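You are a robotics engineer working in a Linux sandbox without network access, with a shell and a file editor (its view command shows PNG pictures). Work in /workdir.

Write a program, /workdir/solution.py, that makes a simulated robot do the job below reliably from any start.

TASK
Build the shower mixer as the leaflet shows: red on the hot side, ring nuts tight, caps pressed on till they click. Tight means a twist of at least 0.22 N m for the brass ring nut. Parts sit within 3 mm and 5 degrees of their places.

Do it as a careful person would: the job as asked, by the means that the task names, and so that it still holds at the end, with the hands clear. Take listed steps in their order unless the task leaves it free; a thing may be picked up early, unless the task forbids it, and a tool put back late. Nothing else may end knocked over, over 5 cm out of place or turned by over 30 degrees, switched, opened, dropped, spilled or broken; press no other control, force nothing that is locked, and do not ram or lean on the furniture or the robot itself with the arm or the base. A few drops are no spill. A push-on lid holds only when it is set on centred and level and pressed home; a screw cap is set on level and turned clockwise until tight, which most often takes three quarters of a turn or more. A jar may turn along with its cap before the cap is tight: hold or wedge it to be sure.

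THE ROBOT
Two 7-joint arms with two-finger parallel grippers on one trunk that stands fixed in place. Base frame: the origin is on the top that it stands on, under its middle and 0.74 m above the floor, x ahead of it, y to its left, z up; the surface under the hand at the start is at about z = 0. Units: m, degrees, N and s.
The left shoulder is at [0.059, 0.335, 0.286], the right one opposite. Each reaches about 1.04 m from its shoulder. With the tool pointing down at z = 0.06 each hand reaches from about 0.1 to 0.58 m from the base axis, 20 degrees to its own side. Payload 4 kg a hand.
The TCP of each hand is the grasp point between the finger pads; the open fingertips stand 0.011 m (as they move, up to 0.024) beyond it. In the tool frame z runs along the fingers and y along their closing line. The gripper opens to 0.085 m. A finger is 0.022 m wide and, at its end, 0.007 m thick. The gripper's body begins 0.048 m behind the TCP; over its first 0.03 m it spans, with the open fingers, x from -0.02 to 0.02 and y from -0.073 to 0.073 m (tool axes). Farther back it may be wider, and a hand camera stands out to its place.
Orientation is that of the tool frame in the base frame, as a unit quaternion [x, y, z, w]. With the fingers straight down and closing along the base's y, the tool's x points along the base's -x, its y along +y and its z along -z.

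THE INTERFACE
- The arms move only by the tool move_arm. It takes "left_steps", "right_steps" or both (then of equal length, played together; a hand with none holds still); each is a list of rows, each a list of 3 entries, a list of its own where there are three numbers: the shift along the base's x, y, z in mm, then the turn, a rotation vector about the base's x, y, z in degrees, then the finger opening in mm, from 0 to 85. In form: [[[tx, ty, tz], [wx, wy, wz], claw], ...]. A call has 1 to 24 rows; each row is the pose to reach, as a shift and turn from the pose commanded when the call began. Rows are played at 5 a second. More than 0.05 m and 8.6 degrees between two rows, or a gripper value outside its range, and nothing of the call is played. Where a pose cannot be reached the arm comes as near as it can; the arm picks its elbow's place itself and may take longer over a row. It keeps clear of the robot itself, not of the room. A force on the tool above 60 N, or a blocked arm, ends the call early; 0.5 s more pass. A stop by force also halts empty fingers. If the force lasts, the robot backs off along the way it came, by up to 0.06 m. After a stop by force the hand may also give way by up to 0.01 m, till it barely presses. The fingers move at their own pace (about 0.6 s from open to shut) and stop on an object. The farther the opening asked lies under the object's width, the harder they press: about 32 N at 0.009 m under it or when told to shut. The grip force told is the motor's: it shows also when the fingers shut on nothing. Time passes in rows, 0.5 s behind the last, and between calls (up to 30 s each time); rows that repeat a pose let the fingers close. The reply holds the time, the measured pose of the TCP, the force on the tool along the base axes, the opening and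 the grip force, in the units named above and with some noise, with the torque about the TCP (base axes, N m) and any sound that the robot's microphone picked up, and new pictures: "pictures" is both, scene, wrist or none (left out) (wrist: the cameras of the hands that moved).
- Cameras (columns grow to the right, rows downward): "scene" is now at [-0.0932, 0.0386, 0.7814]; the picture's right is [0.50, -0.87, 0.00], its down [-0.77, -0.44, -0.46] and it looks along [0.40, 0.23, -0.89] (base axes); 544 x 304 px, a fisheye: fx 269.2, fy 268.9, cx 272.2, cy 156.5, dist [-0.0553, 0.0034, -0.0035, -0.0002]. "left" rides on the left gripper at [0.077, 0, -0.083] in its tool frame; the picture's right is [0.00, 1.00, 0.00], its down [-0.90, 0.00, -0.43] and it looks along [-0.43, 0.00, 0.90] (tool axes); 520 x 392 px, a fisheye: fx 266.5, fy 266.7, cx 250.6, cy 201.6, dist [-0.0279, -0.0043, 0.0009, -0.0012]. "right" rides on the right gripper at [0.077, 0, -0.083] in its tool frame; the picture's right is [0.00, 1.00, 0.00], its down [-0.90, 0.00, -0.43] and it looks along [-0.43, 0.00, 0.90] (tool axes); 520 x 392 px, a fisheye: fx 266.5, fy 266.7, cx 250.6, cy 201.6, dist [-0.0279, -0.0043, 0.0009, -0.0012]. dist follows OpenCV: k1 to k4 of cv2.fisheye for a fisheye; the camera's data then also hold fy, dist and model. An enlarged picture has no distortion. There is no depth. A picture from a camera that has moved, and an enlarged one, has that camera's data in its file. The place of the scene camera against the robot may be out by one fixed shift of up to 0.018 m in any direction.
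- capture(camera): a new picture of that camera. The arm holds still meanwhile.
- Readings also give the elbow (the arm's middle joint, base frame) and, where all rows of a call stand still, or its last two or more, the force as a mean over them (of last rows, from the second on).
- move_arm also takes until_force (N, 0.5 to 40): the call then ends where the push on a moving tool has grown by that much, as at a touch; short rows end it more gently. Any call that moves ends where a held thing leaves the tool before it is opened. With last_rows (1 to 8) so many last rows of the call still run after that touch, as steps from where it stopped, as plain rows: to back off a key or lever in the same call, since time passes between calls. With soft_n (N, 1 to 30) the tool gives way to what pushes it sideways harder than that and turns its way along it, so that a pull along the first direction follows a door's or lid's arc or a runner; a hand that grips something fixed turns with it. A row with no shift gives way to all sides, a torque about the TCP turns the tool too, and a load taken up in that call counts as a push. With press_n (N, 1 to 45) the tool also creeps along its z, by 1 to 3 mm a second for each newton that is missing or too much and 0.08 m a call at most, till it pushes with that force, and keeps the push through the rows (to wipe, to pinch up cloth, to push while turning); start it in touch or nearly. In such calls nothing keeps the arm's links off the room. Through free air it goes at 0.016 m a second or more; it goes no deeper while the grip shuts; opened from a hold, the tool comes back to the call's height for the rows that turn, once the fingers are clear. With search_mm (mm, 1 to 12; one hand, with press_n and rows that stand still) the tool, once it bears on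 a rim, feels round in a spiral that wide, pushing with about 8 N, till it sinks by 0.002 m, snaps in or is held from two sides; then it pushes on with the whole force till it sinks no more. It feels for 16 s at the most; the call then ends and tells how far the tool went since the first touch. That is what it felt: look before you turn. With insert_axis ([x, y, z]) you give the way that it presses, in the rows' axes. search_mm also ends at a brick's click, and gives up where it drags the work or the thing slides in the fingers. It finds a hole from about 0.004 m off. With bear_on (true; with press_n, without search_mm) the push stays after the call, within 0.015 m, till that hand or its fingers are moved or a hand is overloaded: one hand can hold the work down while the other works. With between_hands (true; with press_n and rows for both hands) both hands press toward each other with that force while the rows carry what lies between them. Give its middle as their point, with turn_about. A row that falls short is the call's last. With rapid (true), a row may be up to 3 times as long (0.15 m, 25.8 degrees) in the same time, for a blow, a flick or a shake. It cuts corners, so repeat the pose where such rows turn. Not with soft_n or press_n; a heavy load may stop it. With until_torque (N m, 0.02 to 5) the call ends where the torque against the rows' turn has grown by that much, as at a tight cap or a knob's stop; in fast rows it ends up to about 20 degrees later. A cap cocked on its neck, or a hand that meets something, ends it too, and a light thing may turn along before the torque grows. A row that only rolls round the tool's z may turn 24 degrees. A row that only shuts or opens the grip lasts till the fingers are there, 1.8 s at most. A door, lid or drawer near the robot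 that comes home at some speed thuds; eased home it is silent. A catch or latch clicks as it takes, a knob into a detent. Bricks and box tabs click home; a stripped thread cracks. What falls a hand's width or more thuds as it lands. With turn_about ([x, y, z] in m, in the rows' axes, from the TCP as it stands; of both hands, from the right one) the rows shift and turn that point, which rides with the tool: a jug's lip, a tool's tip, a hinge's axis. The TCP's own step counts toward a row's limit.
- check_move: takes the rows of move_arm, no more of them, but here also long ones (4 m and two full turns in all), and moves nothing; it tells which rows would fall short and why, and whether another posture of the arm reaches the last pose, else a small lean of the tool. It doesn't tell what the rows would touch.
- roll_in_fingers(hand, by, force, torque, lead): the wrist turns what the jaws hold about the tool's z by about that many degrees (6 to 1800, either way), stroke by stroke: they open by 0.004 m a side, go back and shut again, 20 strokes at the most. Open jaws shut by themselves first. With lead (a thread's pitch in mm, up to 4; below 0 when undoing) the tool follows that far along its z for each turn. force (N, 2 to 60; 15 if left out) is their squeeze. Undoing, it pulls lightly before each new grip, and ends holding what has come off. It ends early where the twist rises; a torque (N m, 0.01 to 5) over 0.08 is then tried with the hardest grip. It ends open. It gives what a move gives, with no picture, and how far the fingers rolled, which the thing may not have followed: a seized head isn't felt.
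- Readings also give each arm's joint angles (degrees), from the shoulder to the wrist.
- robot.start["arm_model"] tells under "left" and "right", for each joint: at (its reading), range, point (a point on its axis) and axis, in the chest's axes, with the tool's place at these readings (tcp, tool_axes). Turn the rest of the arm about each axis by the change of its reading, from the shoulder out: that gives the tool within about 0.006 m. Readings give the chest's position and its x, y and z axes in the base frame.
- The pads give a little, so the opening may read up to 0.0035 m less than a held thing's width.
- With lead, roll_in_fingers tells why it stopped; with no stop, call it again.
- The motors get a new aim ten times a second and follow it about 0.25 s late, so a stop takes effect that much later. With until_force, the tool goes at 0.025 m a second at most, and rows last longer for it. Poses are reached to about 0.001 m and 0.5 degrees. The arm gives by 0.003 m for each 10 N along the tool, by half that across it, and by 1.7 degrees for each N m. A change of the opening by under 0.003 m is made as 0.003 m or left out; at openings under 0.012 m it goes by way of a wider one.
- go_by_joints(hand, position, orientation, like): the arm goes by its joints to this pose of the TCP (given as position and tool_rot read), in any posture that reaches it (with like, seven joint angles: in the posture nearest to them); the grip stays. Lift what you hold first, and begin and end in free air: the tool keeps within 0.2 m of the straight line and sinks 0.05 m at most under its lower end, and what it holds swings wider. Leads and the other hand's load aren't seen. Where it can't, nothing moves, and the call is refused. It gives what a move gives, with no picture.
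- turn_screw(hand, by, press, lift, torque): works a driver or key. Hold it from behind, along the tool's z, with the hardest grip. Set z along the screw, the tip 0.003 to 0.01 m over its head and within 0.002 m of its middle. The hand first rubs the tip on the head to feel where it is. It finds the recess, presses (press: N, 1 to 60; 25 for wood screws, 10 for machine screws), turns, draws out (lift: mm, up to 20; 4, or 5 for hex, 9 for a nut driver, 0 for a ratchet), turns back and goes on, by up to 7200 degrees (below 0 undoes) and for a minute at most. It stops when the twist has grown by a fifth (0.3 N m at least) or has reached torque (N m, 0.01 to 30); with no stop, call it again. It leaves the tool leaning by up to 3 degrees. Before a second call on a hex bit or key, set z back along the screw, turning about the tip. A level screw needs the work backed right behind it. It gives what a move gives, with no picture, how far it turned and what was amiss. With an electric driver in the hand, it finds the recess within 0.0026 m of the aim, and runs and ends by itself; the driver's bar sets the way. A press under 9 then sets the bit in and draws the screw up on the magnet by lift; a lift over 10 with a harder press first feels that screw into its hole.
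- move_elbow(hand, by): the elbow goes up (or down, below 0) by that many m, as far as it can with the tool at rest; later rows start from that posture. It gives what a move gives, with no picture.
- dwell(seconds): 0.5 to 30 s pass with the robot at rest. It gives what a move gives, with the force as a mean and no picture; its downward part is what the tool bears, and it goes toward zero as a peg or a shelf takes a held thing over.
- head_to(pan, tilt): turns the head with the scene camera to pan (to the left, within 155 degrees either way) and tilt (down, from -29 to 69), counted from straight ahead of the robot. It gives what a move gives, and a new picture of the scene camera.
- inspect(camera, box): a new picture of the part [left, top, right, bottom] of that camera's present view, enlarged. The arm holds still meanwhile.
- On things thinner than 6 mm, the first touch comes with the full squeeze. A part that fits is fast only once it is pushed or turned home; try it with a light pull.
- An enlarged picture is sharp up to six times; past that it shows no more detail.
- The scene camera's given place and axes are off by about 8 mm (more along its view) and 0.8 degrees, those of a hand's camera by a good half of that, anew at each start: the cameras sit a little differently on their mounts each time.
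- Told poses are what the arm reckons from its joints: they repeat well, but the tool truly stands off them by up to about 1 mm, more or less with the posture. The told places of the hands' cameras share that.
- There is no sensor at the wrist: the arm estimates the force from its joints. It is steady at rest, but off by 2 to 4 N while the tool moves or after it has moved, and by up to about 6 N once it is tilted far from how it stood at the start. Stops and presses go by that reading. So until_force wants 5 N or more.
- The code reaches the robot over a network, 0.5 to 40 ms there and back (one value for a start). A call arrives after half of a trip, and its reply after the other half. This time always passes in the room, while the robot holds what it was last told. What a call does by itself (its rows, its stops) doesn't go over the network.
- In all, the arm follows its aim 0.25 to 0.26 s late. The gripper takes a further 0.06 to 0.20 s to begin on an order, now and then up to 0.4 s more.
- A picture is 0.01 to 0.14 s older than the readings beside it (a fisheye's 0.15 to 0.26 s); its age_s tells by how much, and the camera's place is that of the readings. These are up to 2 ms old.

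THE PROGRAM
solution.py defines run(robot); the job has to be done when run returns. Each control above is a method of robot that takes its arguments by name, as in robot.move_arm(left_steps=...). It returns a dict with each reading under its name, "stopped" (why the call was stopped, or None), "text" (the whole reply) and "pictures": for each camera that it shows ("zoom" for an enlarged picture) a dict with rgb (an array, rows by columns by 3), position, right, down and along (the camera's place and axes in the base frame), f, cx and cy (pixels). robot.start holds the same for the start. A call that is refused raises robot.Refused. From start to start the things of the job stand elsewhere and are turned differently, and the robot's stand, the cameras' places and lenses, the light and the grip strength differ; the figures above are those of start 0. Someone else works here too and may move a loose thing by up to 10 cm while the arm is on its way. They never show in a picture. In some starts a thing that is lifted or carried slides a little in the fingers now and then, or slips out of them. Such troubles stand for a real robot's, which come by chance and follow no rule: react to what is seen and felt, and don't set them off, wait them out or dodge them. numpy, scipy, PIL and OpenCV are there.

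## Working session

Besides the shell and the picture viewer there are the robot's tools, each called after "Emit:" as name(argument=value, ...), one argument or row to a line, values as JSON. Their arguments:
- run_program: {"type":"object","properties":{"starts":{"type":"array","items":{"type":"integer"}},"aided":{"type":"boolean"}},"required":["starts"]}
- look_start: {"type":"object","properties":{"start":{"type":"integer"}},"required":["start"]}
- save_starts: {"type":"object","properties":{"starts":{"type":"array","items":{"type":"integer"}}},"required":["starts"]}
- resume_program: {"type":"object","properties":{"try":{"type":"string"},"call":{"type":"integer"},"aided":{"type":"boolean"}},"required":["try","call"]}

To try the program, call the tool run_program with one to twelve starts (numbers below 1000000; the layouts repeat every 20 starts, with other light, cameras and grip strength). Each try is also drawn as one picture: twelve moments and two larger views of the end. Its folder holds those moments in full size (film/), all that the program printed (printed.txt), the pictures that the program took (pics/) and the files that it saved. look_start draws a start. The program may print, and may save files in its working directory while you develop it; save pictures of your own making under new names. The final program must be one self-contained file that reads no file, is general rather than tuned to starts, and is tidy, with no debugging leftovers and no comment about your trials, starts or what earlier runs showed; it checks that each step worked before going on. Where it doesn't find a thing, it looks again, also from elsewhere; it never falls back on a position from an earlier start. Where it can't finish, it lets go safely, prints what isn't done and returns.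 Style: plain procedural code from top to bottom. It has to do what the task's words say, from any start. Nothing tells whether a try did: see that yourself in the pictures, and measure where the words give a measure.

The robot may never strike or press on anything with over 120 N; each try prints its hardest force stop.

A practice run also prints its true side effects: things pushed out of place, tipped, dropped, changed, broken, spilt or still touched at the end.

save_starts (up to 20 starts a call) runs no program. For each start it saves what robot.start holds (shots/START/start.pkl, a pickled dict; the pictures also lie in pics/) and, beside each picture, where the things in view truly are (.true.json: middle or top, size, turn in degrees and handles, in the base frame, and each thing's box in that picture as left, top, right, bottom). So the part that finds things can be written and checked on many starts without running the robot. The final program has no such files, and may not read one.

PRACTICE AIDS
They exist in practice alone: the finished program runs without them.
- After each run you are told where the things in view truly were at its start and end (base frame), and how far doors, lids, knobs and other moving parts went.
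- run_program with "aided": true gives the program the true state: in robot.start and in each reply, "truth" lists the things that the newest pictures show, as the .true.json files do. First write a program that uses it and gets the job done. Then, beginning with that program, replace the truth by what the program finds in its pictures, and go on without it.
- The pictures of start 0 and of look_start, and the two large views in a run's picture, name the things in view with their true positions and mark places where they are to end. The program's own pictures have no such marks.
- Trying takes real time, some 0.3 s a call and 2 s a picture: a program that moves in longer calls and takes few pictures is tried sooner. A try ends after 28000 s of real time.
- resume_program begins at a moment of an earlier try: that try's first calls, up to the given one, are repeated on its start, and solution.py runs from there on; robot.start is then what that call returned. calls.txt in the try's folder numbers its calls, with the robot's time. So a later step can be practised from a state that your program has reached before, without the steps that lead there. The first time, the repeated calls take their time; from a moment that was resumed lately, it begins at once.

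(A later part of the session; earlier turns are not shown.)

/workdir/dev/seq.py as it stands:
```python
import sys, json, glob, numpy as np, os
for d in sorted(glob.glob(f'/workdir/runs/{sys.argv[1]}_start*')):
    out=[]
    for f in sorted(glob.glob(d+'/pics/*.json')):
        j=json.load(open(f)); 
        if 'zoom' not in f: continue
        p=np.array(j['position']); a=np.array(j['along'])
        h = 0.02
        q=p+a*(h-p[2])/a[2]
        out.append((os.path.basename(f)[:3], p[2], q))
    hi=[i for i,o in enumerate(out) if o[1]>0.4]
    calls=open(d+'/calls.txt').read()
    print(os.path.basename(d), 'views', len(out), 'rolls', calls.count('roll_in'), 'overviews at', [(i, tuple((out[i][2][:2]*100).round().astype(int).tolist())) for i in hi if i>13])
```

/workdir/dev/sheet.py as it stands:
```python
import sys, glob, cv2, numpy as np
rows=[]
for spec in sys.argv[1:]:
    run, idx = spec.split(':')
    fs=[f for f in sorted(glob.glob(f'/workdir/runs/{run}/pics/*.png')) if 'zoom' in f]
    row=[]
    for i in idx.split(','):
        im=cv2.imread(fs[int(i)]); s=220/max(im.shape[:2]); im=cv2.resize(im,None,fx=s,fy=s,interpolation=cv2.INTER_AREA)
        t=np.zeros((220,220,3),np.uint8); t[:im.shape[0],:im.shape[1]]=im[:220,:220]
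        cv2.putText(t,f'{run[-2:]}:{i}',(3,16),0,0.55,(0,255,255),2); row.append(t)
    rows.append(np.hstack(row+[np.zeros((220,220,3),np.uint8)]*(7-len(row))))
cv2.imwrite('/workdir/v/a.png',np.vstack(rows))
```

Emit:
run_program(
  starts=[81,82,84,85,86,87,88,93,94,151],
)

```text
start 81: the program ran to its end; ended at 1009 s after 424 calls; force stops 0; side effects: none; picture: runs/045_start81/film.png
truly, at the start (base frame, m): red mixer cartridge middle [0.41, 0.361, 0.04], turned 6.0 degrees; white mixer cartridge middle [0.353, 0.317, 0.037], turned -96.0 degrees; blue mixer cartridge middle [0.365, 0.437, 0.044], turned -96.0 degrees; chrome cover plate middle [0.361, -0.156, 0.015], turned -87.0 degrees; chrome sleeve middle [0.285, -0.091, 0.011], turned -87.0 degrees; black fluted handle middle [0.217, -0.09, 0.015], turned -87.0 degrees; chrome sleeve middle [0.289, -0.16, 0.011], turned -87.0 degrees; black fluted handle middle [0.221, -0.169, 0.015], turned -87.0 degrees; brass ring nut middle [0.294, 0.451, 0.011], turned -96.0 degrees; brass ring nut middle [0.287, 0.384, 0.011], turned -96.0 degrees; brass ring nut middle [0.298, 0.322, 0.011], turned 160.0 degrees; red index cap middle [0.218, 0.356, 0.011], turned -96.0 degrees; blue index cap middle [0.225, 0.425, 0.011], turned -96.0 degrees; chrome diverter cap middle [0.256, -0.243, 0.016], turned -87.0 degrees; shower mixer leaflet middle [0.548, 0.128, 0.133], turned -89.0 degrees; teal beach shorts middle [0.534, 0.54, 0.034], its own corners (two of the hem, then the upper outer ends) [[0.488, 0.551, 0.001], [0.497, 0.422, 0.001], [0.602, 0.422, 0.006], [0.627, 0.571, 0.002]], the middle of its top edge [0.554, 0.465, 0.001], 18% lying open
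truly, at the end (base frame, m): red mixer cartridge middle [0.31, 0.195, 0.076], turned 178.0 degrees; white mixer cartridge middle [0.31, 0.12, 0.069], turned -141.0 degrees; blue mixer cartridge middle [0.31, 0.045, 0.076], turned -149.0 degrees; chrome cover plate middle [0.311, 0.12, 0.066], turned -90.0 degrees; chrome sleeve middle [0.31, 0.045, 0.078], turned -87.0 degrees; black fluted handle middle [0.31, 0.194, 0.097], turned -72.0 degrees; chrome sleeve middle [0.31, 0.195, 0.078], turned -95.0 degrees; black fluted handle middle [0.31, 0.045, 0.097], turned -117.0 degrees; brass ring nut middle [0.31, 0.195, 0.055], turned -97.0 degrees; brass ring nut middle [0.31, 0.12, 0.055], turned -145.0 degrees; brass ring nut middle [0.31, 0.045, 0.055], turned 99.0 degrees; red index cap middle [0.31, 0.195, 0.115], turned 144.0 degrees; blue index cap middle [0.31, 0.045, 0.115], turned 30.0 degrees; chrome diverter cap middle [0.31, 0.12, 0.099], turned -73.0 degrees; teal beach shorts middle [0.534, 0.54, 0.034], its own corners (two of the hem, then the upper outer ends) [[0.488, 0.551, 0.001], [0.497, 0.422, 0.001], [0.602, 0.422, 0.006], [0.627, 0.571, 0.002]], the middle of its top edge [0.554, 0.465, 0.001], 18% lying open; cartridge tray middle [0.289, 0.384, 0.006], turned -96.0 degrees
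The mixer is built.

start 82: the program ran to its end; ended at 1077 s after 440 calls; force stops 0; side effects: none; picture: runs/045_start82/film.png
truly, at the start (base frame, m): red mixer cartridge middle [0.35, 0.38, 0.044], turned -90.0 degrees; white mixer cartridge middle [0.405, 0.355, 0.033], turned 18.0 degrees; blue mixer cartridge middle [0.35, 0.44, 0.044], turned -90.0 degrees; chrome cover plate middle [0.35, -0.149, 0.015], turned -87.0 degrees; chrome sleeve middle [0.275, -0.082, 0.011], turned -87.0 degrees; black fluted handle middle [0.207, -0.08, 0.015], turned -87.0 degrees; chrome sleeve middle [0.278, -0.152, 0.011], turned -87.0 degrees; black fluted handle middle [0.211, -0.16, 0.015], turned -87.0 degrees; brass ring nut middle [0.278, 0.447, 0.011], turned -90.0 degrees; brass ring nut middle [0.278, 0.38, 0.011], turned -90.0 degrees; brass ring nut middle [0.278, 0.312, 0.011], turned -90.0 degrees; red index cap middle [0.212, 0.345, 0.011], turned -90.0 degrees; blue index cap middle [0.212, 0.415, 0.011], turned -90.0 degrees; chrome diverter cap middle [0.244, -0.234, 0.016], turned -87.0 degrees; shower mixer leaflet middle [0.553, 0.14, 0.133], turned -89.0 degrees; shower mixer body middle [0.31, 0.12, 0.029], turned -90.0 degrees
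truly, at the end (base frame, m): red mixer cartridge middle [0.311, 0.195, 0.076], turned -75.0 degrees; white mixer cartridge middle [0.311, 0.12, 0.069], turned 169.0 degrees; blue mixer cartridge middle [0.312, 0.045, 0.076], turned -158.0 degrees; chrome cover plate middle [0.313, 0.119, 0.066], turned -90.0 degrees; chrome sleeve middle [0.311, 0.195, 0.078], turned -87.0 degrees; black fluted handle middle [0.311, 0.195, 0.097], turned -50.0 degrees; chrome sleeve middle [0.311, 0.045, 0.078], turned 92.0 degrees; black fluted handle middle [0.312, 0.045, 0.097], turned -118.0 degrees; brass ring nut middle [0.311, 0.195, 0.055], turned -103.0 degrees; brass ring nut middle [0.311, 0.045, 0.055], turned 169.0 degrees; brass ring nut middle [0.311, 0.12, 0.055], turned -147.0 degrees; red index cap middle [0.311, 0.195, 0.115], turned 125.0 degrees; blue index cap middle [0.312, 0.045, 0.115], turned 83.0 degrees; chrome diverter cap middle [0.312, 0.12, 0.099], turned -73.0 degrees; teal beach shorts middle [0.534, 0.54, 0.034], its own corners (two of the hem, then the upper outer ends) [[0.488, 0.551, 0.001], [0.497, 0.422, 0.001], [0.602, 0.422, 0.006], [0.627, 0.571, 0.002]], the middle of its top edge [0.554, 0.465, 0.001], 18% lying open; cartridge tray middle [0.28, 0.38, 0.006], turned -90.0 degrees
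The mixer is built.

start 84: the program ran to its end; ended at 963 s after 409 calls; force stops 0; side effects: none; picture: runs/045_start84/film.png
truly, at the start (base frame, m): red mixer cartridge middle [0.373, 0.402, 0.044], turned -94.0 degrees; white mixer cartridge middle [0.398, 0.254, 0.033], turned 148.0 degrees; blue mixer cartridge middle [0.377, 0.462, 0.044], turned -94.0 degrees; chrome cover plate middle [0.358, -0.156, 0.015], turned -83.0 degrees; chrome sleeve middle [0.278, -0.095, 0.011], turned -83.0 degrees; black fluted handle middle [0.21, -0.099, 0.015], turned -83.0 degrees; chrome sleeve middle [0.287, -0.165, 0.011], turned -83.0 degrees; black fluted handle middle [0.22, -0.178, 0.015], turned -83.0 degrees; brass ring nut middle [0.306, 0.474, 0.011], turned -94.0 degrees; brass ring nut middle [0.301, 0.407, 0.011], turned -94.0 degrees; brass ring nut middle [0.329, 0.334, 0.011], turned -6.0 degrees; red index cap middle [0.232, 0.377, 0.011], turned -94.0 degrees; blue index cap middle [0.237, 0.447, 0.011], turned -94.0 degrees; chrome diverter cap middle [0.259, -0.249, 0.016], turned -83.0 degrees; shower mixer leaflet middle [0.54, 0.099, 0.133], turned -90.0 degrees; shower mixer body middle [0.31, 0.12, 0.029], turned -90.0 degrees
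truly, at the end (base frame, m): red mixer cartridge middle [0.312, 0.195, 0.076], turned -177.0 degrees; white mixer cartridge middle [0.312, 0.12, 0.069], turned 156.0 degrees; blue mixer cartridge middle [0.312, 0.044, 0.076], turned 158.0 degrees; chrome cover plate middle [0.312, 0.12, 0.066], turned -90.0 degrees; chrome sleeve middle [0.311, 0.194, 0.078], turned -45.0 degrees; black fluted handle middle [0.312, 0.045, 0.097], turned -91.0 degrees; chrome sleeve middle [0.311, 0.044, 0.078], turned -99.0 degrees; black fluted handle middle [0.312, 0.194, 0.097], turned -83.0 degrees; brass ring nut middle [0.311, 0.12, 0.055], turned -86.0 degrees; brass ring nut middle [0.311, 0.195, 0.055], turned -113.0 degrees; brass ring nut middle [0.311, 0.045, 0.055], turned 17.0 degrees; red index cap middle [0.312, 0.195, 0.115], turned 96.0 degrees; blue index cap middle [0.312, 0.044, 0.115], turned 68.0 degrees; chrome diverter cap middle [0.312, 0.12, 0.099], turned -67.0 degrees; teal beach shorts middle [0.534, 0.54, 0.034], its own corners (two of the hem, then the upper outer ends) [[0.488, 0.551, 0.001], [0.497, 0.422, 0.001], [0.602, 0.422, 0.006], [0.627, 0.571, 0.002]], the middle of its top edge [0.554, 0.465, 0.001], 18% lying open; cartridge tray middle [0.303, 0.406, 0.006], turned -94.0 degrees
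The mixer is built.

start 85: the program ran to its end; ended at 1012 s after 412 calls; force stops 0; side effects: none; picture: runs/045_start85/film.png
truly, at the start (base frame, m): red mixer cartridge middle [0.342, 0.402, 0.044], turned -92.0 degrees; white mixer cartridge middle [0.407, 0.296, 0.033], turned -104.0 degrees; blue mixer cartridge middle [0.344, 0.462, 0.044], turned -92.0 degrees; chrome cover plate middle [0.352, -0.159, 0.015], turned -94.0 degrees; chrome sleeve middle [0.284, -0.085, 0.011], turned -94.0 degrees; black fluted handle middle [0.217, -0.075, 0.015], turned -94.0 degrees; chrome sleeve middle [0.28, -0.155, 0.011], turned -94.0 degrees; black fluted handle middle [0.212, -0.155, 0.015], turned -94.0 degrees; brass ring nut middle [0.273, 0.472, 0.011], turned -92.0 degrees; brass ring nut middle [0.27, 0.405, 0.011], turned -92.0 degrees; brass ring nut middle [0.268, 0.337, 0.011], turned -92.0 degrees; red index cap middle [0.203, 0.372, 0.011], turned -92.0 degrees; blue index cap middle [0.205, 0.442, 0.011], turned -92.0 degrees; chrome diverter cap middle [0.237, -0.232, 0.016], turned -94.0 degrees; teal beach shorts middle [0.534, 0.541, 0.034], its own corners (two of the hem, then the upper outer ends) [[0.488, 0.551, 0.001], [0.497, 0.422, 0.001], [0.601, 0.423, 0.006], [0.627, 0.571, 0.002]], the middle of its top edge [0.554, 0.465, 0.001], 18% lying open; shower mixer leaflet middle [0.544, 0.126, 0.133], turned -89.0 degrees
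truly, at the end (base frame, m): red mixer cartridge middle [0.311, 0.194, 0.076], turned -168.0 degrees; white mixer cartridge middle [0.31, 0.119, 0.069], turned 9.0 degrees; blue mixer cartridge middle [0.31, 0.044, 0.076], turned -167.0 degrees; chrome cover plate middle [0.311, 0.121, 0.066], turned -90.0 degrees; chrome sleeve middle [0.311, 0.195, 0.078], turned -94.0 degrees; black fluted handle middle [0.31, 0.195, 0.097], turned -71.0 degrees; chrome sleeve middle [0.31, 0.045, 0.078], turned 94.0 degrees; black fluted handle middle [0.31, 0.045, 0.098], turned -116.0 degrees; brass ring nut middle [0.31, 0.195, 0.055], turned -93.0 degrees; brass ring nut middle [0.31, 0.045, 0.055], turned -105.0 degrees; brass ring nut middle [0.31, 0.12, 0.055], turned -123.0 degrees; red index cap middle [0.311, 0.194, 0.115], turned 28.0 degrees; blue index cap middle [0.31, 0.044, 0.115], turned 43.0 degrees; chrome diverter cap middle [0.31, 0.119, 0.099], turned -72.0 degrees; teal beach shorts middle [0.534, 0.541, 0.034], its own corners (two of the hem, then the upper outer ends) [[0.488, 0.551, 0.001], [0.497, 0.422, 0.001], [0.601, 0.423, 0.006], [0.627, 0.571, 0.002]], the middle of its top edge [0.554, 0.465, 0.001], 18% lying open; cartridge tray middle [0.272, 0.405, 0.006], turned -92.0 degrees
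The mixer is built.

start 86: the program ran to its end; ended at 1021 s after 429 calls; force stops 0; side effects: none; picture: runs/045_start86/film.png
truly, at the start (base frame, m): red mixer cartridge middle [0.35, 0.48, 0.044], turned -90.0 degrees; white mixer cartridge middle [0.408, 0.384, 0.033], turned -105.0 degrees; blue mixer cartridge middle [0.35, 0.54, 0.044], turned -90.0 degrees; chrome cover plate middle [0.353, -0.061, 0.015], turned -84.0 degrees; chrome sleeve middle [0.286, 0.024, 0.011], turned 112.0 degrees; black fluted handle middle [0.207, 0.0, 0.015], turned -84.0 degrees; chrome sleeve middle [0.281, -0.068, 0.011], turned -84.0 degrees; black fluted handle middle [0.214, -0.079, 0.015], turned -84.0 degrees; brass ring nut middle [0.278, 0.547, 0.011], turned -90.0 degrees; brass ring nut middle [0.278, 0.48, 0.011], turned -90.0 degrees; brass ring nut middle [0.278, 0.412, 0.011], turned -90.0 degrees; red index cap middle [0.212, 0.445, 0.011], turned -90.0 degrees; blue index cap middle [0.212, 0.515, 0.011], turned -90.0 degrees; chrome diverter cap middle [0.251, -0.151, 0.016], turned -84.0 degrees; cartridge tray middle [0.28, 0.48, 0.006], turned -90.0 degrees; trim tray middle [0.283, -0.068, 0.006], turned -84.0 degrees
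truly, at the end (base frame, m): red mixer cartridge middle [0.311, 0.295, 0.076], turned -151.0 degrees; white mixer cartridge middle [0.311, 0.219, 0.069], turned 53.0 degrees; blue mixer cartridge middle [0.31, 0.144, 0.076], turned -173.0 degrees; chrome cover plate middle [0.311, 0.219, 0.066], turned -90.0 degrees; chrome sleeve middle [0.311, 0.145, 0.078], turned 86.0 degrees; black fluted handle middle [0.31, 0.144, 0.097], turned -77.0 degrees; chrome sleeve middle [0.311, 0.295, 0.078], turned -92.0 degrees; black fluted handle middle [0.311, 0.295, 0.097], turned -47.0 degrees; brass ring nut middle [0.311, 0.22, 0.055], turned 117.0 degrees; brass ring nut middle [0.311, 0.295, 0.055], turned -135.0 degrees; brass ring nut middle [0.31, 0.145, 0.055], turned -156.0 degrees; red index cap middle [0.311, 0.295, 0.115], turned 19.0 degrees; blue index cap middle [0.31, 0.144, 0.115], turned 105.0 degrees; chrome diverter cap middle [0.311, 0.219, 0.099], turned -63.0 degrees; cartridge tray middle [0.28, 0.48, 0.006], turned -90.0 degrees; teal beach shorts middle [0.534, 0.64, 0.034], its own corners (two of the hem, then the upper outer ends) [[0.489, 0.651, 0.001], [0.497, 0.522, 0.001], [0.602, 0.522, 0.006], [0.627, 0.671, 0.002]], the middle of its top edge [0.554, 0.565, 0.001], 18% lying open
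The mixer is built.

start 87: the program ran to its end; ended at 1050 s after 424 calls; force stops 0; side effects: none; picture: runs/045_start87/film.png
truly, at the start (base frame, m): red mixer cartridge middle [0.35, 0.38, 0.044], turned -90.0 degrees; white mixer cartridge middle [0.403, 0.344, 0.033], turned -16.0 degrees; blue mixer cartridge middle [0.35, 0.44, 0.044], turned -90.0 degrees; chrome cover plate middle [0.345, -0.174, 0.015], turned -94.0 degrees; chrome sleeve middle [0.278, -0.099, 0.011], turned -94.0 degrees; black fluted handle middle [0.211, -0.089, 0.015], turned -94.0 degrees; chrome sleeve middle [0.273, -0.168, 0.011], turned -94.0 degrees; black fluted handle middle [0.205, -0.168, 0.015], turned -94.0 degrees; brass ring nut middle [0.278, 0.447, 0.011], turned -90.0 degrees; brass ring nut middle [0.278, 0.38, 0.011], turned -90.0 degrees; brass ring nut middle [0.278, 0.312, 0.011], turned -90.0 degrees; red index cap middle [0.212, 0.345, 0.011], turned -90.0 degrees; blue index cap middle [0.212, 0.415, 0.011], turned -90.0 degrees; chrome diverter cap middle [0.229, -0.245, 0.016], turned -94.0 degrees; teal beach shorts middle [0.534, 0.54, 0.034], its own corners (two of the hem, then the upper outer ends) [[0.488, 0.551, 0.001], [0.497, 0.422, 0.001], [0.602, 0.422, 0.006], [0.627, 0.571, 0.002]], the middle of its top edge [0.554, 0.465, 0.001], 18% lying open; shower mixer leaflet middle [0.553, 0.124, 0.133], turned -90.0 degrees
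truly, at the end (base frame, m): red mixer cartridge middle [0.311, 0.195, 0.076], turned -74.0 degrees; white mixer cartridge middle [0.311, 0.12, 0.069], turned 149.0 degrees; blue mixer cartridge middle [0.31, 0.045, 0.076], turned -157.0 degrees; chrome cover plate middle [0.312, 0.12, 0.066], turned -90.0 degrees; black fluted handle middle [0.31, 0.195, 0.098], turned -72.0 degrees; chrome sleeve middle [0.31, 0.044, 0.078], turned 94.0 degrees; black fluted handle middle [0.31, 0.044, 0.097], turned -98.0 degrees; brass ring nut middle [0.31, 0.195, 0.055], turned -94.0 degrees; brass ring nut middle [0.31, 0.045, 0.055], turned -149.0 degrees; brass ring nut middle [0.31, 0.12, 0.055], turned -143.0 degrees; red index cap middle [0.311, 0.195, 0.115], turned 153.0 degrees; blue index cap middle [0.31, 0.045, 0.115], turned 84.0 degrees; chrome diverter cap middle [0.311, 0.12, 0.099], turned -39.0 degrees; teal beach shorts middle [0.534, 0.54, 0.034], its own corners (two of the hem, then the upper outer ends) [[0.488, 0.551, 0.001], [0.497, 0.422, 0.001], [0.602, 0.422, 0.006], [0.627, 0.571, 0.002]], the middle of its top edge [0.554, 0.465, 0.001], 18% lying open; cartridge tray middle [0.28, 0.38, 0.006], turned -90.0 degrees
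The mixer is built.

start 88: the program ran to its end; ended at 1075 s after 433 calls; force stops 0; side effects: none; picture: runs/045_start88/film.png
truly, at the start (base frame, m): red mixer cartridge middle [0.409, 0.492, 0.04], turned -168.0 degrees; white mixer cartridge middle [0.41, 0.394, 0.033], turned 45.0 degrees; blue mixer cartridge middle [0.35, 0.54, 0.044], turned -90.0 degrees; chrome cover plate middle [0.357, -0.067, 0.015], turned -92.0 degrees; chrome sleeve middle [0.287, 0.032, 0.011], turned -115.0 degrees; black fluted handle middle [0.22, 0.014, 0.015], turned -92.0 degrees; chrome sleeve middle [0.285, -0.064, 0.011], turned -92.0 degrees; black fluted handle middle [0.217, -0.066, 0.015], turned -92.0 degrees; brass ring nut middle [0.278, 0.547, 0.011], turned -90.0 degrees; brass ring nut middle [0.278, 0.48, 0.011], turned -90.0 degrees; brass ring nut middle [0.307, 0.414, 0.011], turned -42.0 degrees; red index cap middle [0.212, 0.445, 0.011], turned -90.0 degrees; blue index cap middle [0.212, 0.515, 0.011], turned -90.0 degrees; chrome diverter cap middle [0.243, -0.142, 0.016], turned -92.0 degrees; teal beach shorts middle [0.534, 0.64, 0.034], its own corners (two of the hem, then the upper outer ends) [[0.489, 0.651, 0.001], [0.497, 0.522, 0.001], [0.602, 0.522, 0.006], [0.627, 0.671, 0.002]], the middle of its top edge [0.554, 0.565, 0.001], 18% lying open; cartridge tray middle [0.28, 0.48, 0.006], turned -90.0 degrees
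truly, at the end (base frame, m): red mixer cartridge middle [0.311, 0.295, 0.076], turned 5.0 degrees; white mixer cartridge middle [0.311, 0.22, 0.069], turned -165.0 degrees; blue mixer cartridge middle [0.311, 0.144, 0.076], turned -169.0 degrees; chrome cover plate middle [0.311, 0.219, 0.066], turned -90.0 degrees; chrome sleeve middle [0.311, 0.144, 0.078], turned -25.0 degrees; black fluted handle middle [0.312, 0.145, 0.097], turned -77.0 degrees; chrome sleeve middle [0.31, 0.295, 0.078], turned -93.0 degrees; black fluted handle middle [0.311, 0.295, 0.097], turned -70.0 degrees; brass ring nut middle [0.31, 0.295, 0.055], turned 98.0 degrees; brass ring nut middle [0.311, 0.22, 0.055], turned 39.0 degrees; brass ring nut middle [0.311, 0.145, 0.055], turned -26.0 degrees; red index cap middle [0.311, 0.295, 0.115], turned 17.0 degrees; blue index cap middle [0.311, 0.144, 0.115], turned 78.0 degrees; chrome diverter cap middle [0.311, 0.22, 0.099], turned -69.0 degrees; cartridge tray middle [0.28, 0.48, 0.006], turned -90.0 degrees; teal beach shorts middle [0.534, 0.64, 0.034], its own corners (two of the hem, then the upper outer ends) [[0.489, 0.651, 0.001], [0.497, 0.522, 0.001], [0.602, 0.522, 0.006], [0.627, 0.671, 0.002]], the middle of its top edge [0.554, 0.565, 0.001], 18% lying open
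The mixer is built.

start 93: the program ran to its end; ended at 1170 s after 472 calls; force stops 0; side effects: none; picture: runs/045_start93/film.png
truly, at the start (base frame, m): red mixer cartridge middle [0.404, 0.401, 0.04], turned 133.0 degrees; white mixer cartridge middle [0.284, 0.306, 0.037], turned -41.0 degrees; blue mixer cartridge middle [0.35, 0.44, 0.044], turned -90.0 degrees; chrome cover plate middle [0.36, -0.171, 0.015], turned -93.0 degrees; chrome sleeve middle [0.291, -0.098, 0.011], turned -93.0 degrees; black fluted handle middle [0.223, -0.09, 0.015], turned -93.0 degrees; chrome sleeve middle [0.288, -0.168, 0.011], turned -93.0 degrees; black fluted handle middle [0.22, -0.17, 0.015], turned -93.0 degrees; brass ring nut middle [0.278, 0.447, 0.011], turned -90.0 degrees; brass ring nut middle [0.278, 0.38, 0.011], turned -90.0 degrees; brass ring nut middle [0.396, 0.25, 0.007], turned -90.0 degrees; red index cap middle [0.212, 0.345, 0.011], turned -90.0 degrees; blue index cap middle [0.212, 0.415, 0.011], turned -90.0 degrees; chrome diverter cap middle [0.247, -0.247, 0.016], turned -93.0 degrees; teal beach shorts middle [0.534, 0.54, 0.034], its own corners (two of the hem, then the upper outer ends) [[0.488, 0.551, 0.001], [0.497, 0.422, 0.001], [0.602, 0.422, 0.006], [0.627, 0.571, 0.002]], the middle of its top edge [0.554, 0.465, 0.001], 18% lying open; shower mixer leaflet middle [0.552, 0.138, 0.133], turned -91.0 degrees
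truly, at the end (base frame, m): red mixer cartridge middle [0.311, 0.195, 0.076], turned -63.0 degrees; white mixer cartridge middle [0.311, 0.119, 0.069], turned 57.0 degrees; blue mixer cartridge middle [0.311, 0.045, 0.076], turned -157.0 degrees; chrome cover plate middle [0.311, 0.12, 0.066], turned -90.0 degrees; chrome sleeve middle [0.311, 0.195, 0.078], turned -166.0 degrees; black fluted handle middle [0.311, 0.194, 0.097], turned -55.0 degrees; chrome sleeve middle [0.311, 0.044, 0.078], turned 95.0 degrees; black fluted handle middle [0.311, 0.045, 0.097], turned -108.0 degrees; brass ring nut middle [0.31, 0.195, 0.055], turned -92.0 degrees; brass ring nut middle [0.31, 0.12, 0.055], turned -107.0 degrees; brass ring nut middle [0.31, 0.045, 0.055], turned 167.0 degrees; red index cap middle [0.311, 0.195, 0.115], turned 38.0 degrees; blue index cap middle [0.311, 0.045, 0.115], turned 53.0 degrees; chrome diverter cap middle [0.311, 0.119, 0.099], turned -64.0 degrees; teal beach shorts middle [0.534, 0.54, 0.034], its own corners (two of the hem, then the upper outer ends) [[0.488, 0.551, 0.001], [0.497, 0.422, 0.001], [0.602, 0.422, 0.006], [0.627, 0.571, 0.002]], the middle of its top edge [0.554, 0.465, 0.001], 18% lying open; cartridge tray middle [0.28, 0.38, 0.006], turned -90.0 degrees
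The mixer is built.

start 94: the program ran to its end; ended at 996 s after 409 calls; force stops 0; side effects: none; picture: runs/045_start94/film.png
truly, at the start (base frame, m): red mixer cartridge middle [0.331, 0.411, 0.044], turned -73.0 degrees; white mixer cartridge middle [0.346, 0.371, 0.037], turned -163.0 degrees; blue mixer cartridge middle [0.352, 0.457, 0.044], turned -86.0 degrees; chrome cover plate middle [0.35, -0.17, 0.015], turned -90.0 degrees; chrome sleeve middle [0.278, -0.1, 0.011], turned -90.0 degrees; black fluted handle middle [0.21, -0.095, 0.015], turned -90.0 degrees; chrome sleeve middle [0.278, -0.17, 0.011], turned -90.0 degrees; black fluted handle middle [0.21, -0.175, 0.015], turned -90.0 degrees; brass ring nut middle [0.279, 0.46, 0.011], turned -86.0 degrees; brass ring nut middle [0.284, 0.392, 0.011], turned -86.0 degrees; brass ring nut middle [0.289, 0.325, 0.011], turned -86.0 degrees; red index cap middle [0.221, 0.353, 0.011], turned -86.0 degrees; blue index cap middle [0.216, 0.423, 0.011], turned -86.0 degrees; chrome diverter cap middle [0.24, -0.25, 0.016], turned -90.0 degrees; shower mixer leaflet middle [0.527, 0.096, 0.133], turned -90.0 degrees; shower mixer body middle [0.31, 0.12, 0.029], turned -90.0 degrees
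truly, at the end (base frame, m): red mixer cartridge middle [0.311, 0.195, 0.076], turned 160.0 degrees; white mixer cartridge middle [0.311, 0.12, 0.069], turned 123.0 degrees; blue mixer cartridge middle [0.311, 0.045, 0.076], turned -161.0 degrees; chrome cover plate middle [0.311, 0.119, 0.066], turned -90.0 degrees; chrome sleeve middle [0.311, 0.195, 0.078], turned -90.0 degrees; black fluted handle middle [0.311, 0.195, 0.097], turned -172.0 degrees; chrome sleeve middle [0.311, 0.045, 0.078], turned 90.0 degrees; black fluted handle middle [0.311, 0.045, 0.097], turned -120.0 degrees; brass ring nut middle [0.31, 0.195, 0.055], turned -94.0 degrees; brass ring nut middle [0.311, 0.045, 0.055], turned -101.0 degrees; brass ring nut middle [0.311, 0.12, 0.055], turned -123.0 degrees; red index cap middle [0.311, 0.195, 0.115], turned 137.0 degrees; blue index cap middle [0.311, 0.045, 0.115], turned 57.0 degrees; chrome diverter cap middle [0.311, 0.12, 0.099], turned -75.0 degrees; teal beach shorts middle [0.534, 0.541, 0.034], its own corners (two of the hem, then the upper outer ends) [[0.488, 0.551, 0.001], [0.497, 0.422, 0.001], [0.601, 0.423, 0.006], [0.627, 0.571, 0.002]], the middle of its top edge [0.554, 0.465, 0.001], 18% lying open; cartridge tray middle [0.286, 0.393, 0.006], turned -86.0 degrees
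The mixer is built.

start 151: the program ran to its end; ended at 1176 s after 470 calls; force stops 0; side effects: none; picture: runs/045_start151/film.png
truly, at the start (base frame, m): red mixer cartridge middle [0.342, 0.299, 0.04], turned -46.0 degrees; white mixer cartridge middle [0.3, 0.37, 0.037], turned -90.0 degrees; blue mixer cartridge middle [0.3, 0.49, 0.044], turned -90.0 degrees; chrome cover plate middle [0.3, -0.12, 0.015], turned -90.0 degrees; chrome sleeve middle [0.351, 0.026, 0.007], turned 104.0 degrees; black fluted handle middle [0.16, -0.045, 0.015], turned -90.0 degrees; chrome sleeve middle [0.228, -0.12, 0.011], turned -90.0 degrees; black fluted handle middle [0.16, -0.125, 0.015], turned -90.0 degrees; brass ring nut middle [0.228, 0.497, 0.011], turned -90.0 degrees; brass ring nut middle [0.228, 0.43, 0.011], turned -90.0 degrees; brass ring nut middle [0.228, 0.362, 0.011], turned -90.0 degrees; red index cap middle [0.162, 0.395, 0.011], turned -90.0 degrees; blue index cap middle [0.162, 0.465, 0.011], turned -90.0 degrees; chrome diverter cap middle [0.19, -0.2, 0.016], turned -90.0 degrees; teal beach shorts middle [0.484, 0.591, 0.034], its own corners (two of the hem, then the upper outer ends) [[0.439, 0.601, 0.001], [0.447, 0.472, 0.001], [0.552, 0.472, 0.006], [0.577, 0.621, 0.002]], the middle of its top edge [0.504, 0.515, 0.001], 18% lying open; shower mixer leaflet middle [0.49, 0.188, 0.133], turned -88.0 degrees
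truly, at the end (base frame, m): red mixer cartridge middle [0.26, 0.245, 0.076], turned 104.0 degrees; white mixer cartridge middle [0.26, 0.17, 0.069], turned 77.0 degrees; blue mixer cartridge middle [0.26, 0.095, 0.076], turned -173.0 degrees; chrome cover plate middle [0.261, 0.17, 0.066], turned -90.0 degrees; chrome sleeve middle [0.26, 0.095, 0.078], turned -159.0 degrees; black fluted handle middle [0.26, 0.095, 0.097], turned -105.0 degrees; chrome sleeve middle [0.26, 0.245, 0.078], turned 112.0 degrees; black fluted handle middle [0.261, 0.245, 0.097], turned -90.0 degrees; brass ring nut middle [0.26, 0.245, 0.055], turned -136.0 degrees; brass ring nut middle [0.26, 0.17, 0.055], turned -90.0 degrees; brass ring nut middle [0.26, 0.095, 0.055], turned -108.0 degrees; red index cap middle [0.26, 0.245, 0.115], turned -31.0 degrees; blue index cap middle [0.26, 0.095, 0.115], turned -15.0 degrees; chrome diverter cap middle [0.26, 0.17, 0.099], turned -75.0 degrees; teal beach shorts middle [0.484, 0.591, 0.034], its own corners (two of the hem, then the upper outer ends) [[0.439, 0.601, 0.001], [0.447, 0.472, 0.001], [0.552, 0.472, 0.006], [0.577, 0.621, 0.002]], the middle of its top edge [0.504, 0.515, 0.001], 18% lying open; cartridge tray middle [0.23, 0.43, 0.006], turned -90.0 degrees
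The mixer is built.
```

```bash
cd /workdir; cmp solution.py dev/final_v7.py && cmp solution.py runs/045_start151/solution.py && echo "solution.py is the tested file"; python3 dev/seq.py 045; cat runs/045_start*/printed.txt | sort | uniq -c
```

```text
solution.py is the tested file
045_start151 views 89 rolls 6 overviews at [(57, (7, 44)), (58, (8, 17)), (59, (8, -12)), (62, (8, 44)), (63, (8, 17)), (64, (8, -12))]
045_start81 views 83 rolls 6 overviews at [(42, (13, 32))]
045_start82 views 87 rolls 6 overviews at [(20, (13, 39)), (21, (13, 12)), (22, (13, -17))]
045_start84 views 80 rolls 6 overviews at []
045_start85 views 80 rolls 6 overviews at []
045_start86 views 84 rolls 6 overviews at [(55, (12, 2))]
045_start87 views 82 rolls 6 overviews at [(51, (11, -10))]
045_start88 views 86 rolls 6 overviews at [(38, (12, 49)), (39, (13, 22)), (40, (13, -7))]
045_start93 views 96 rolls 6 overviews at [(28, (12, 39)), (29, (12, 12)), (30, (12, -17)), (43, (12, 39)), (44, (13, 12)), (45, (13, -17)), (67, (13, -10))]
045_start94 views 80 rolls 6 overviews at []
     10 The mixer is built.
```

View /workdir/runs/045_start87/film.png

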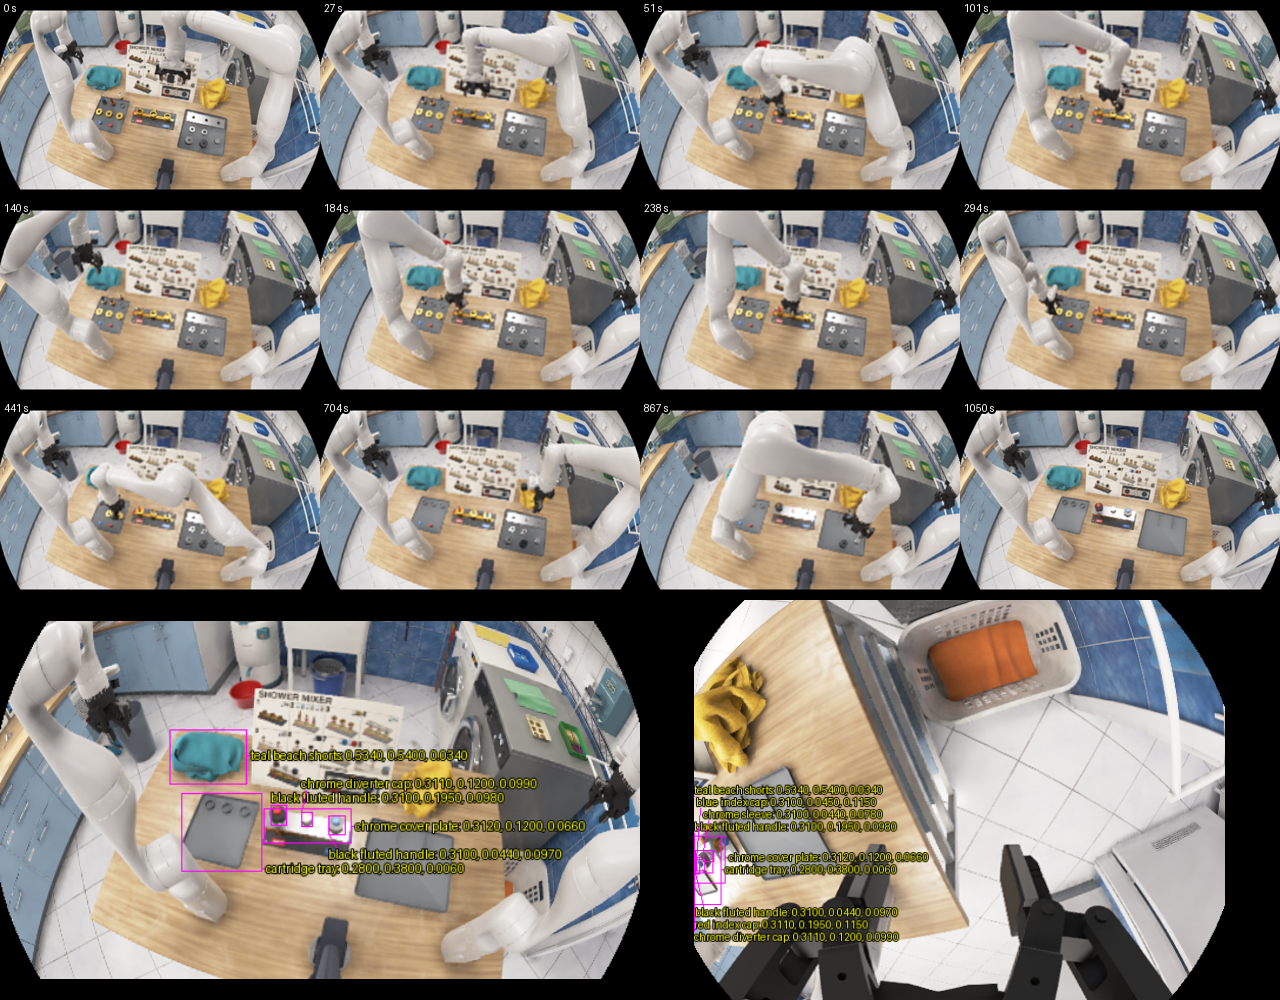

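```bash
cd /workdir; python3 dev/sheet.py 045_start87:49,50,51,52,54,55,60 045_start82:17,18,19,20,23,24,26 045_start88:35,36,37,38,41,42,44 045_start93:25,26,27,28,31,32,34 045_start93:40,41,42,43,46,47,49 045_start151:54,55,56,57,60,61,62; cp v/a.png v/s1.png; python3 dev/sheet.py 045_start151:63,64,65,66,67,68,69 045_start81:39,40,41,42,43,44 045_start86:52,53,54,55,56,57 045_start93:64,65,66,67,68,69; cp v/a.png v/s2.png
```

```text
(no output)
```

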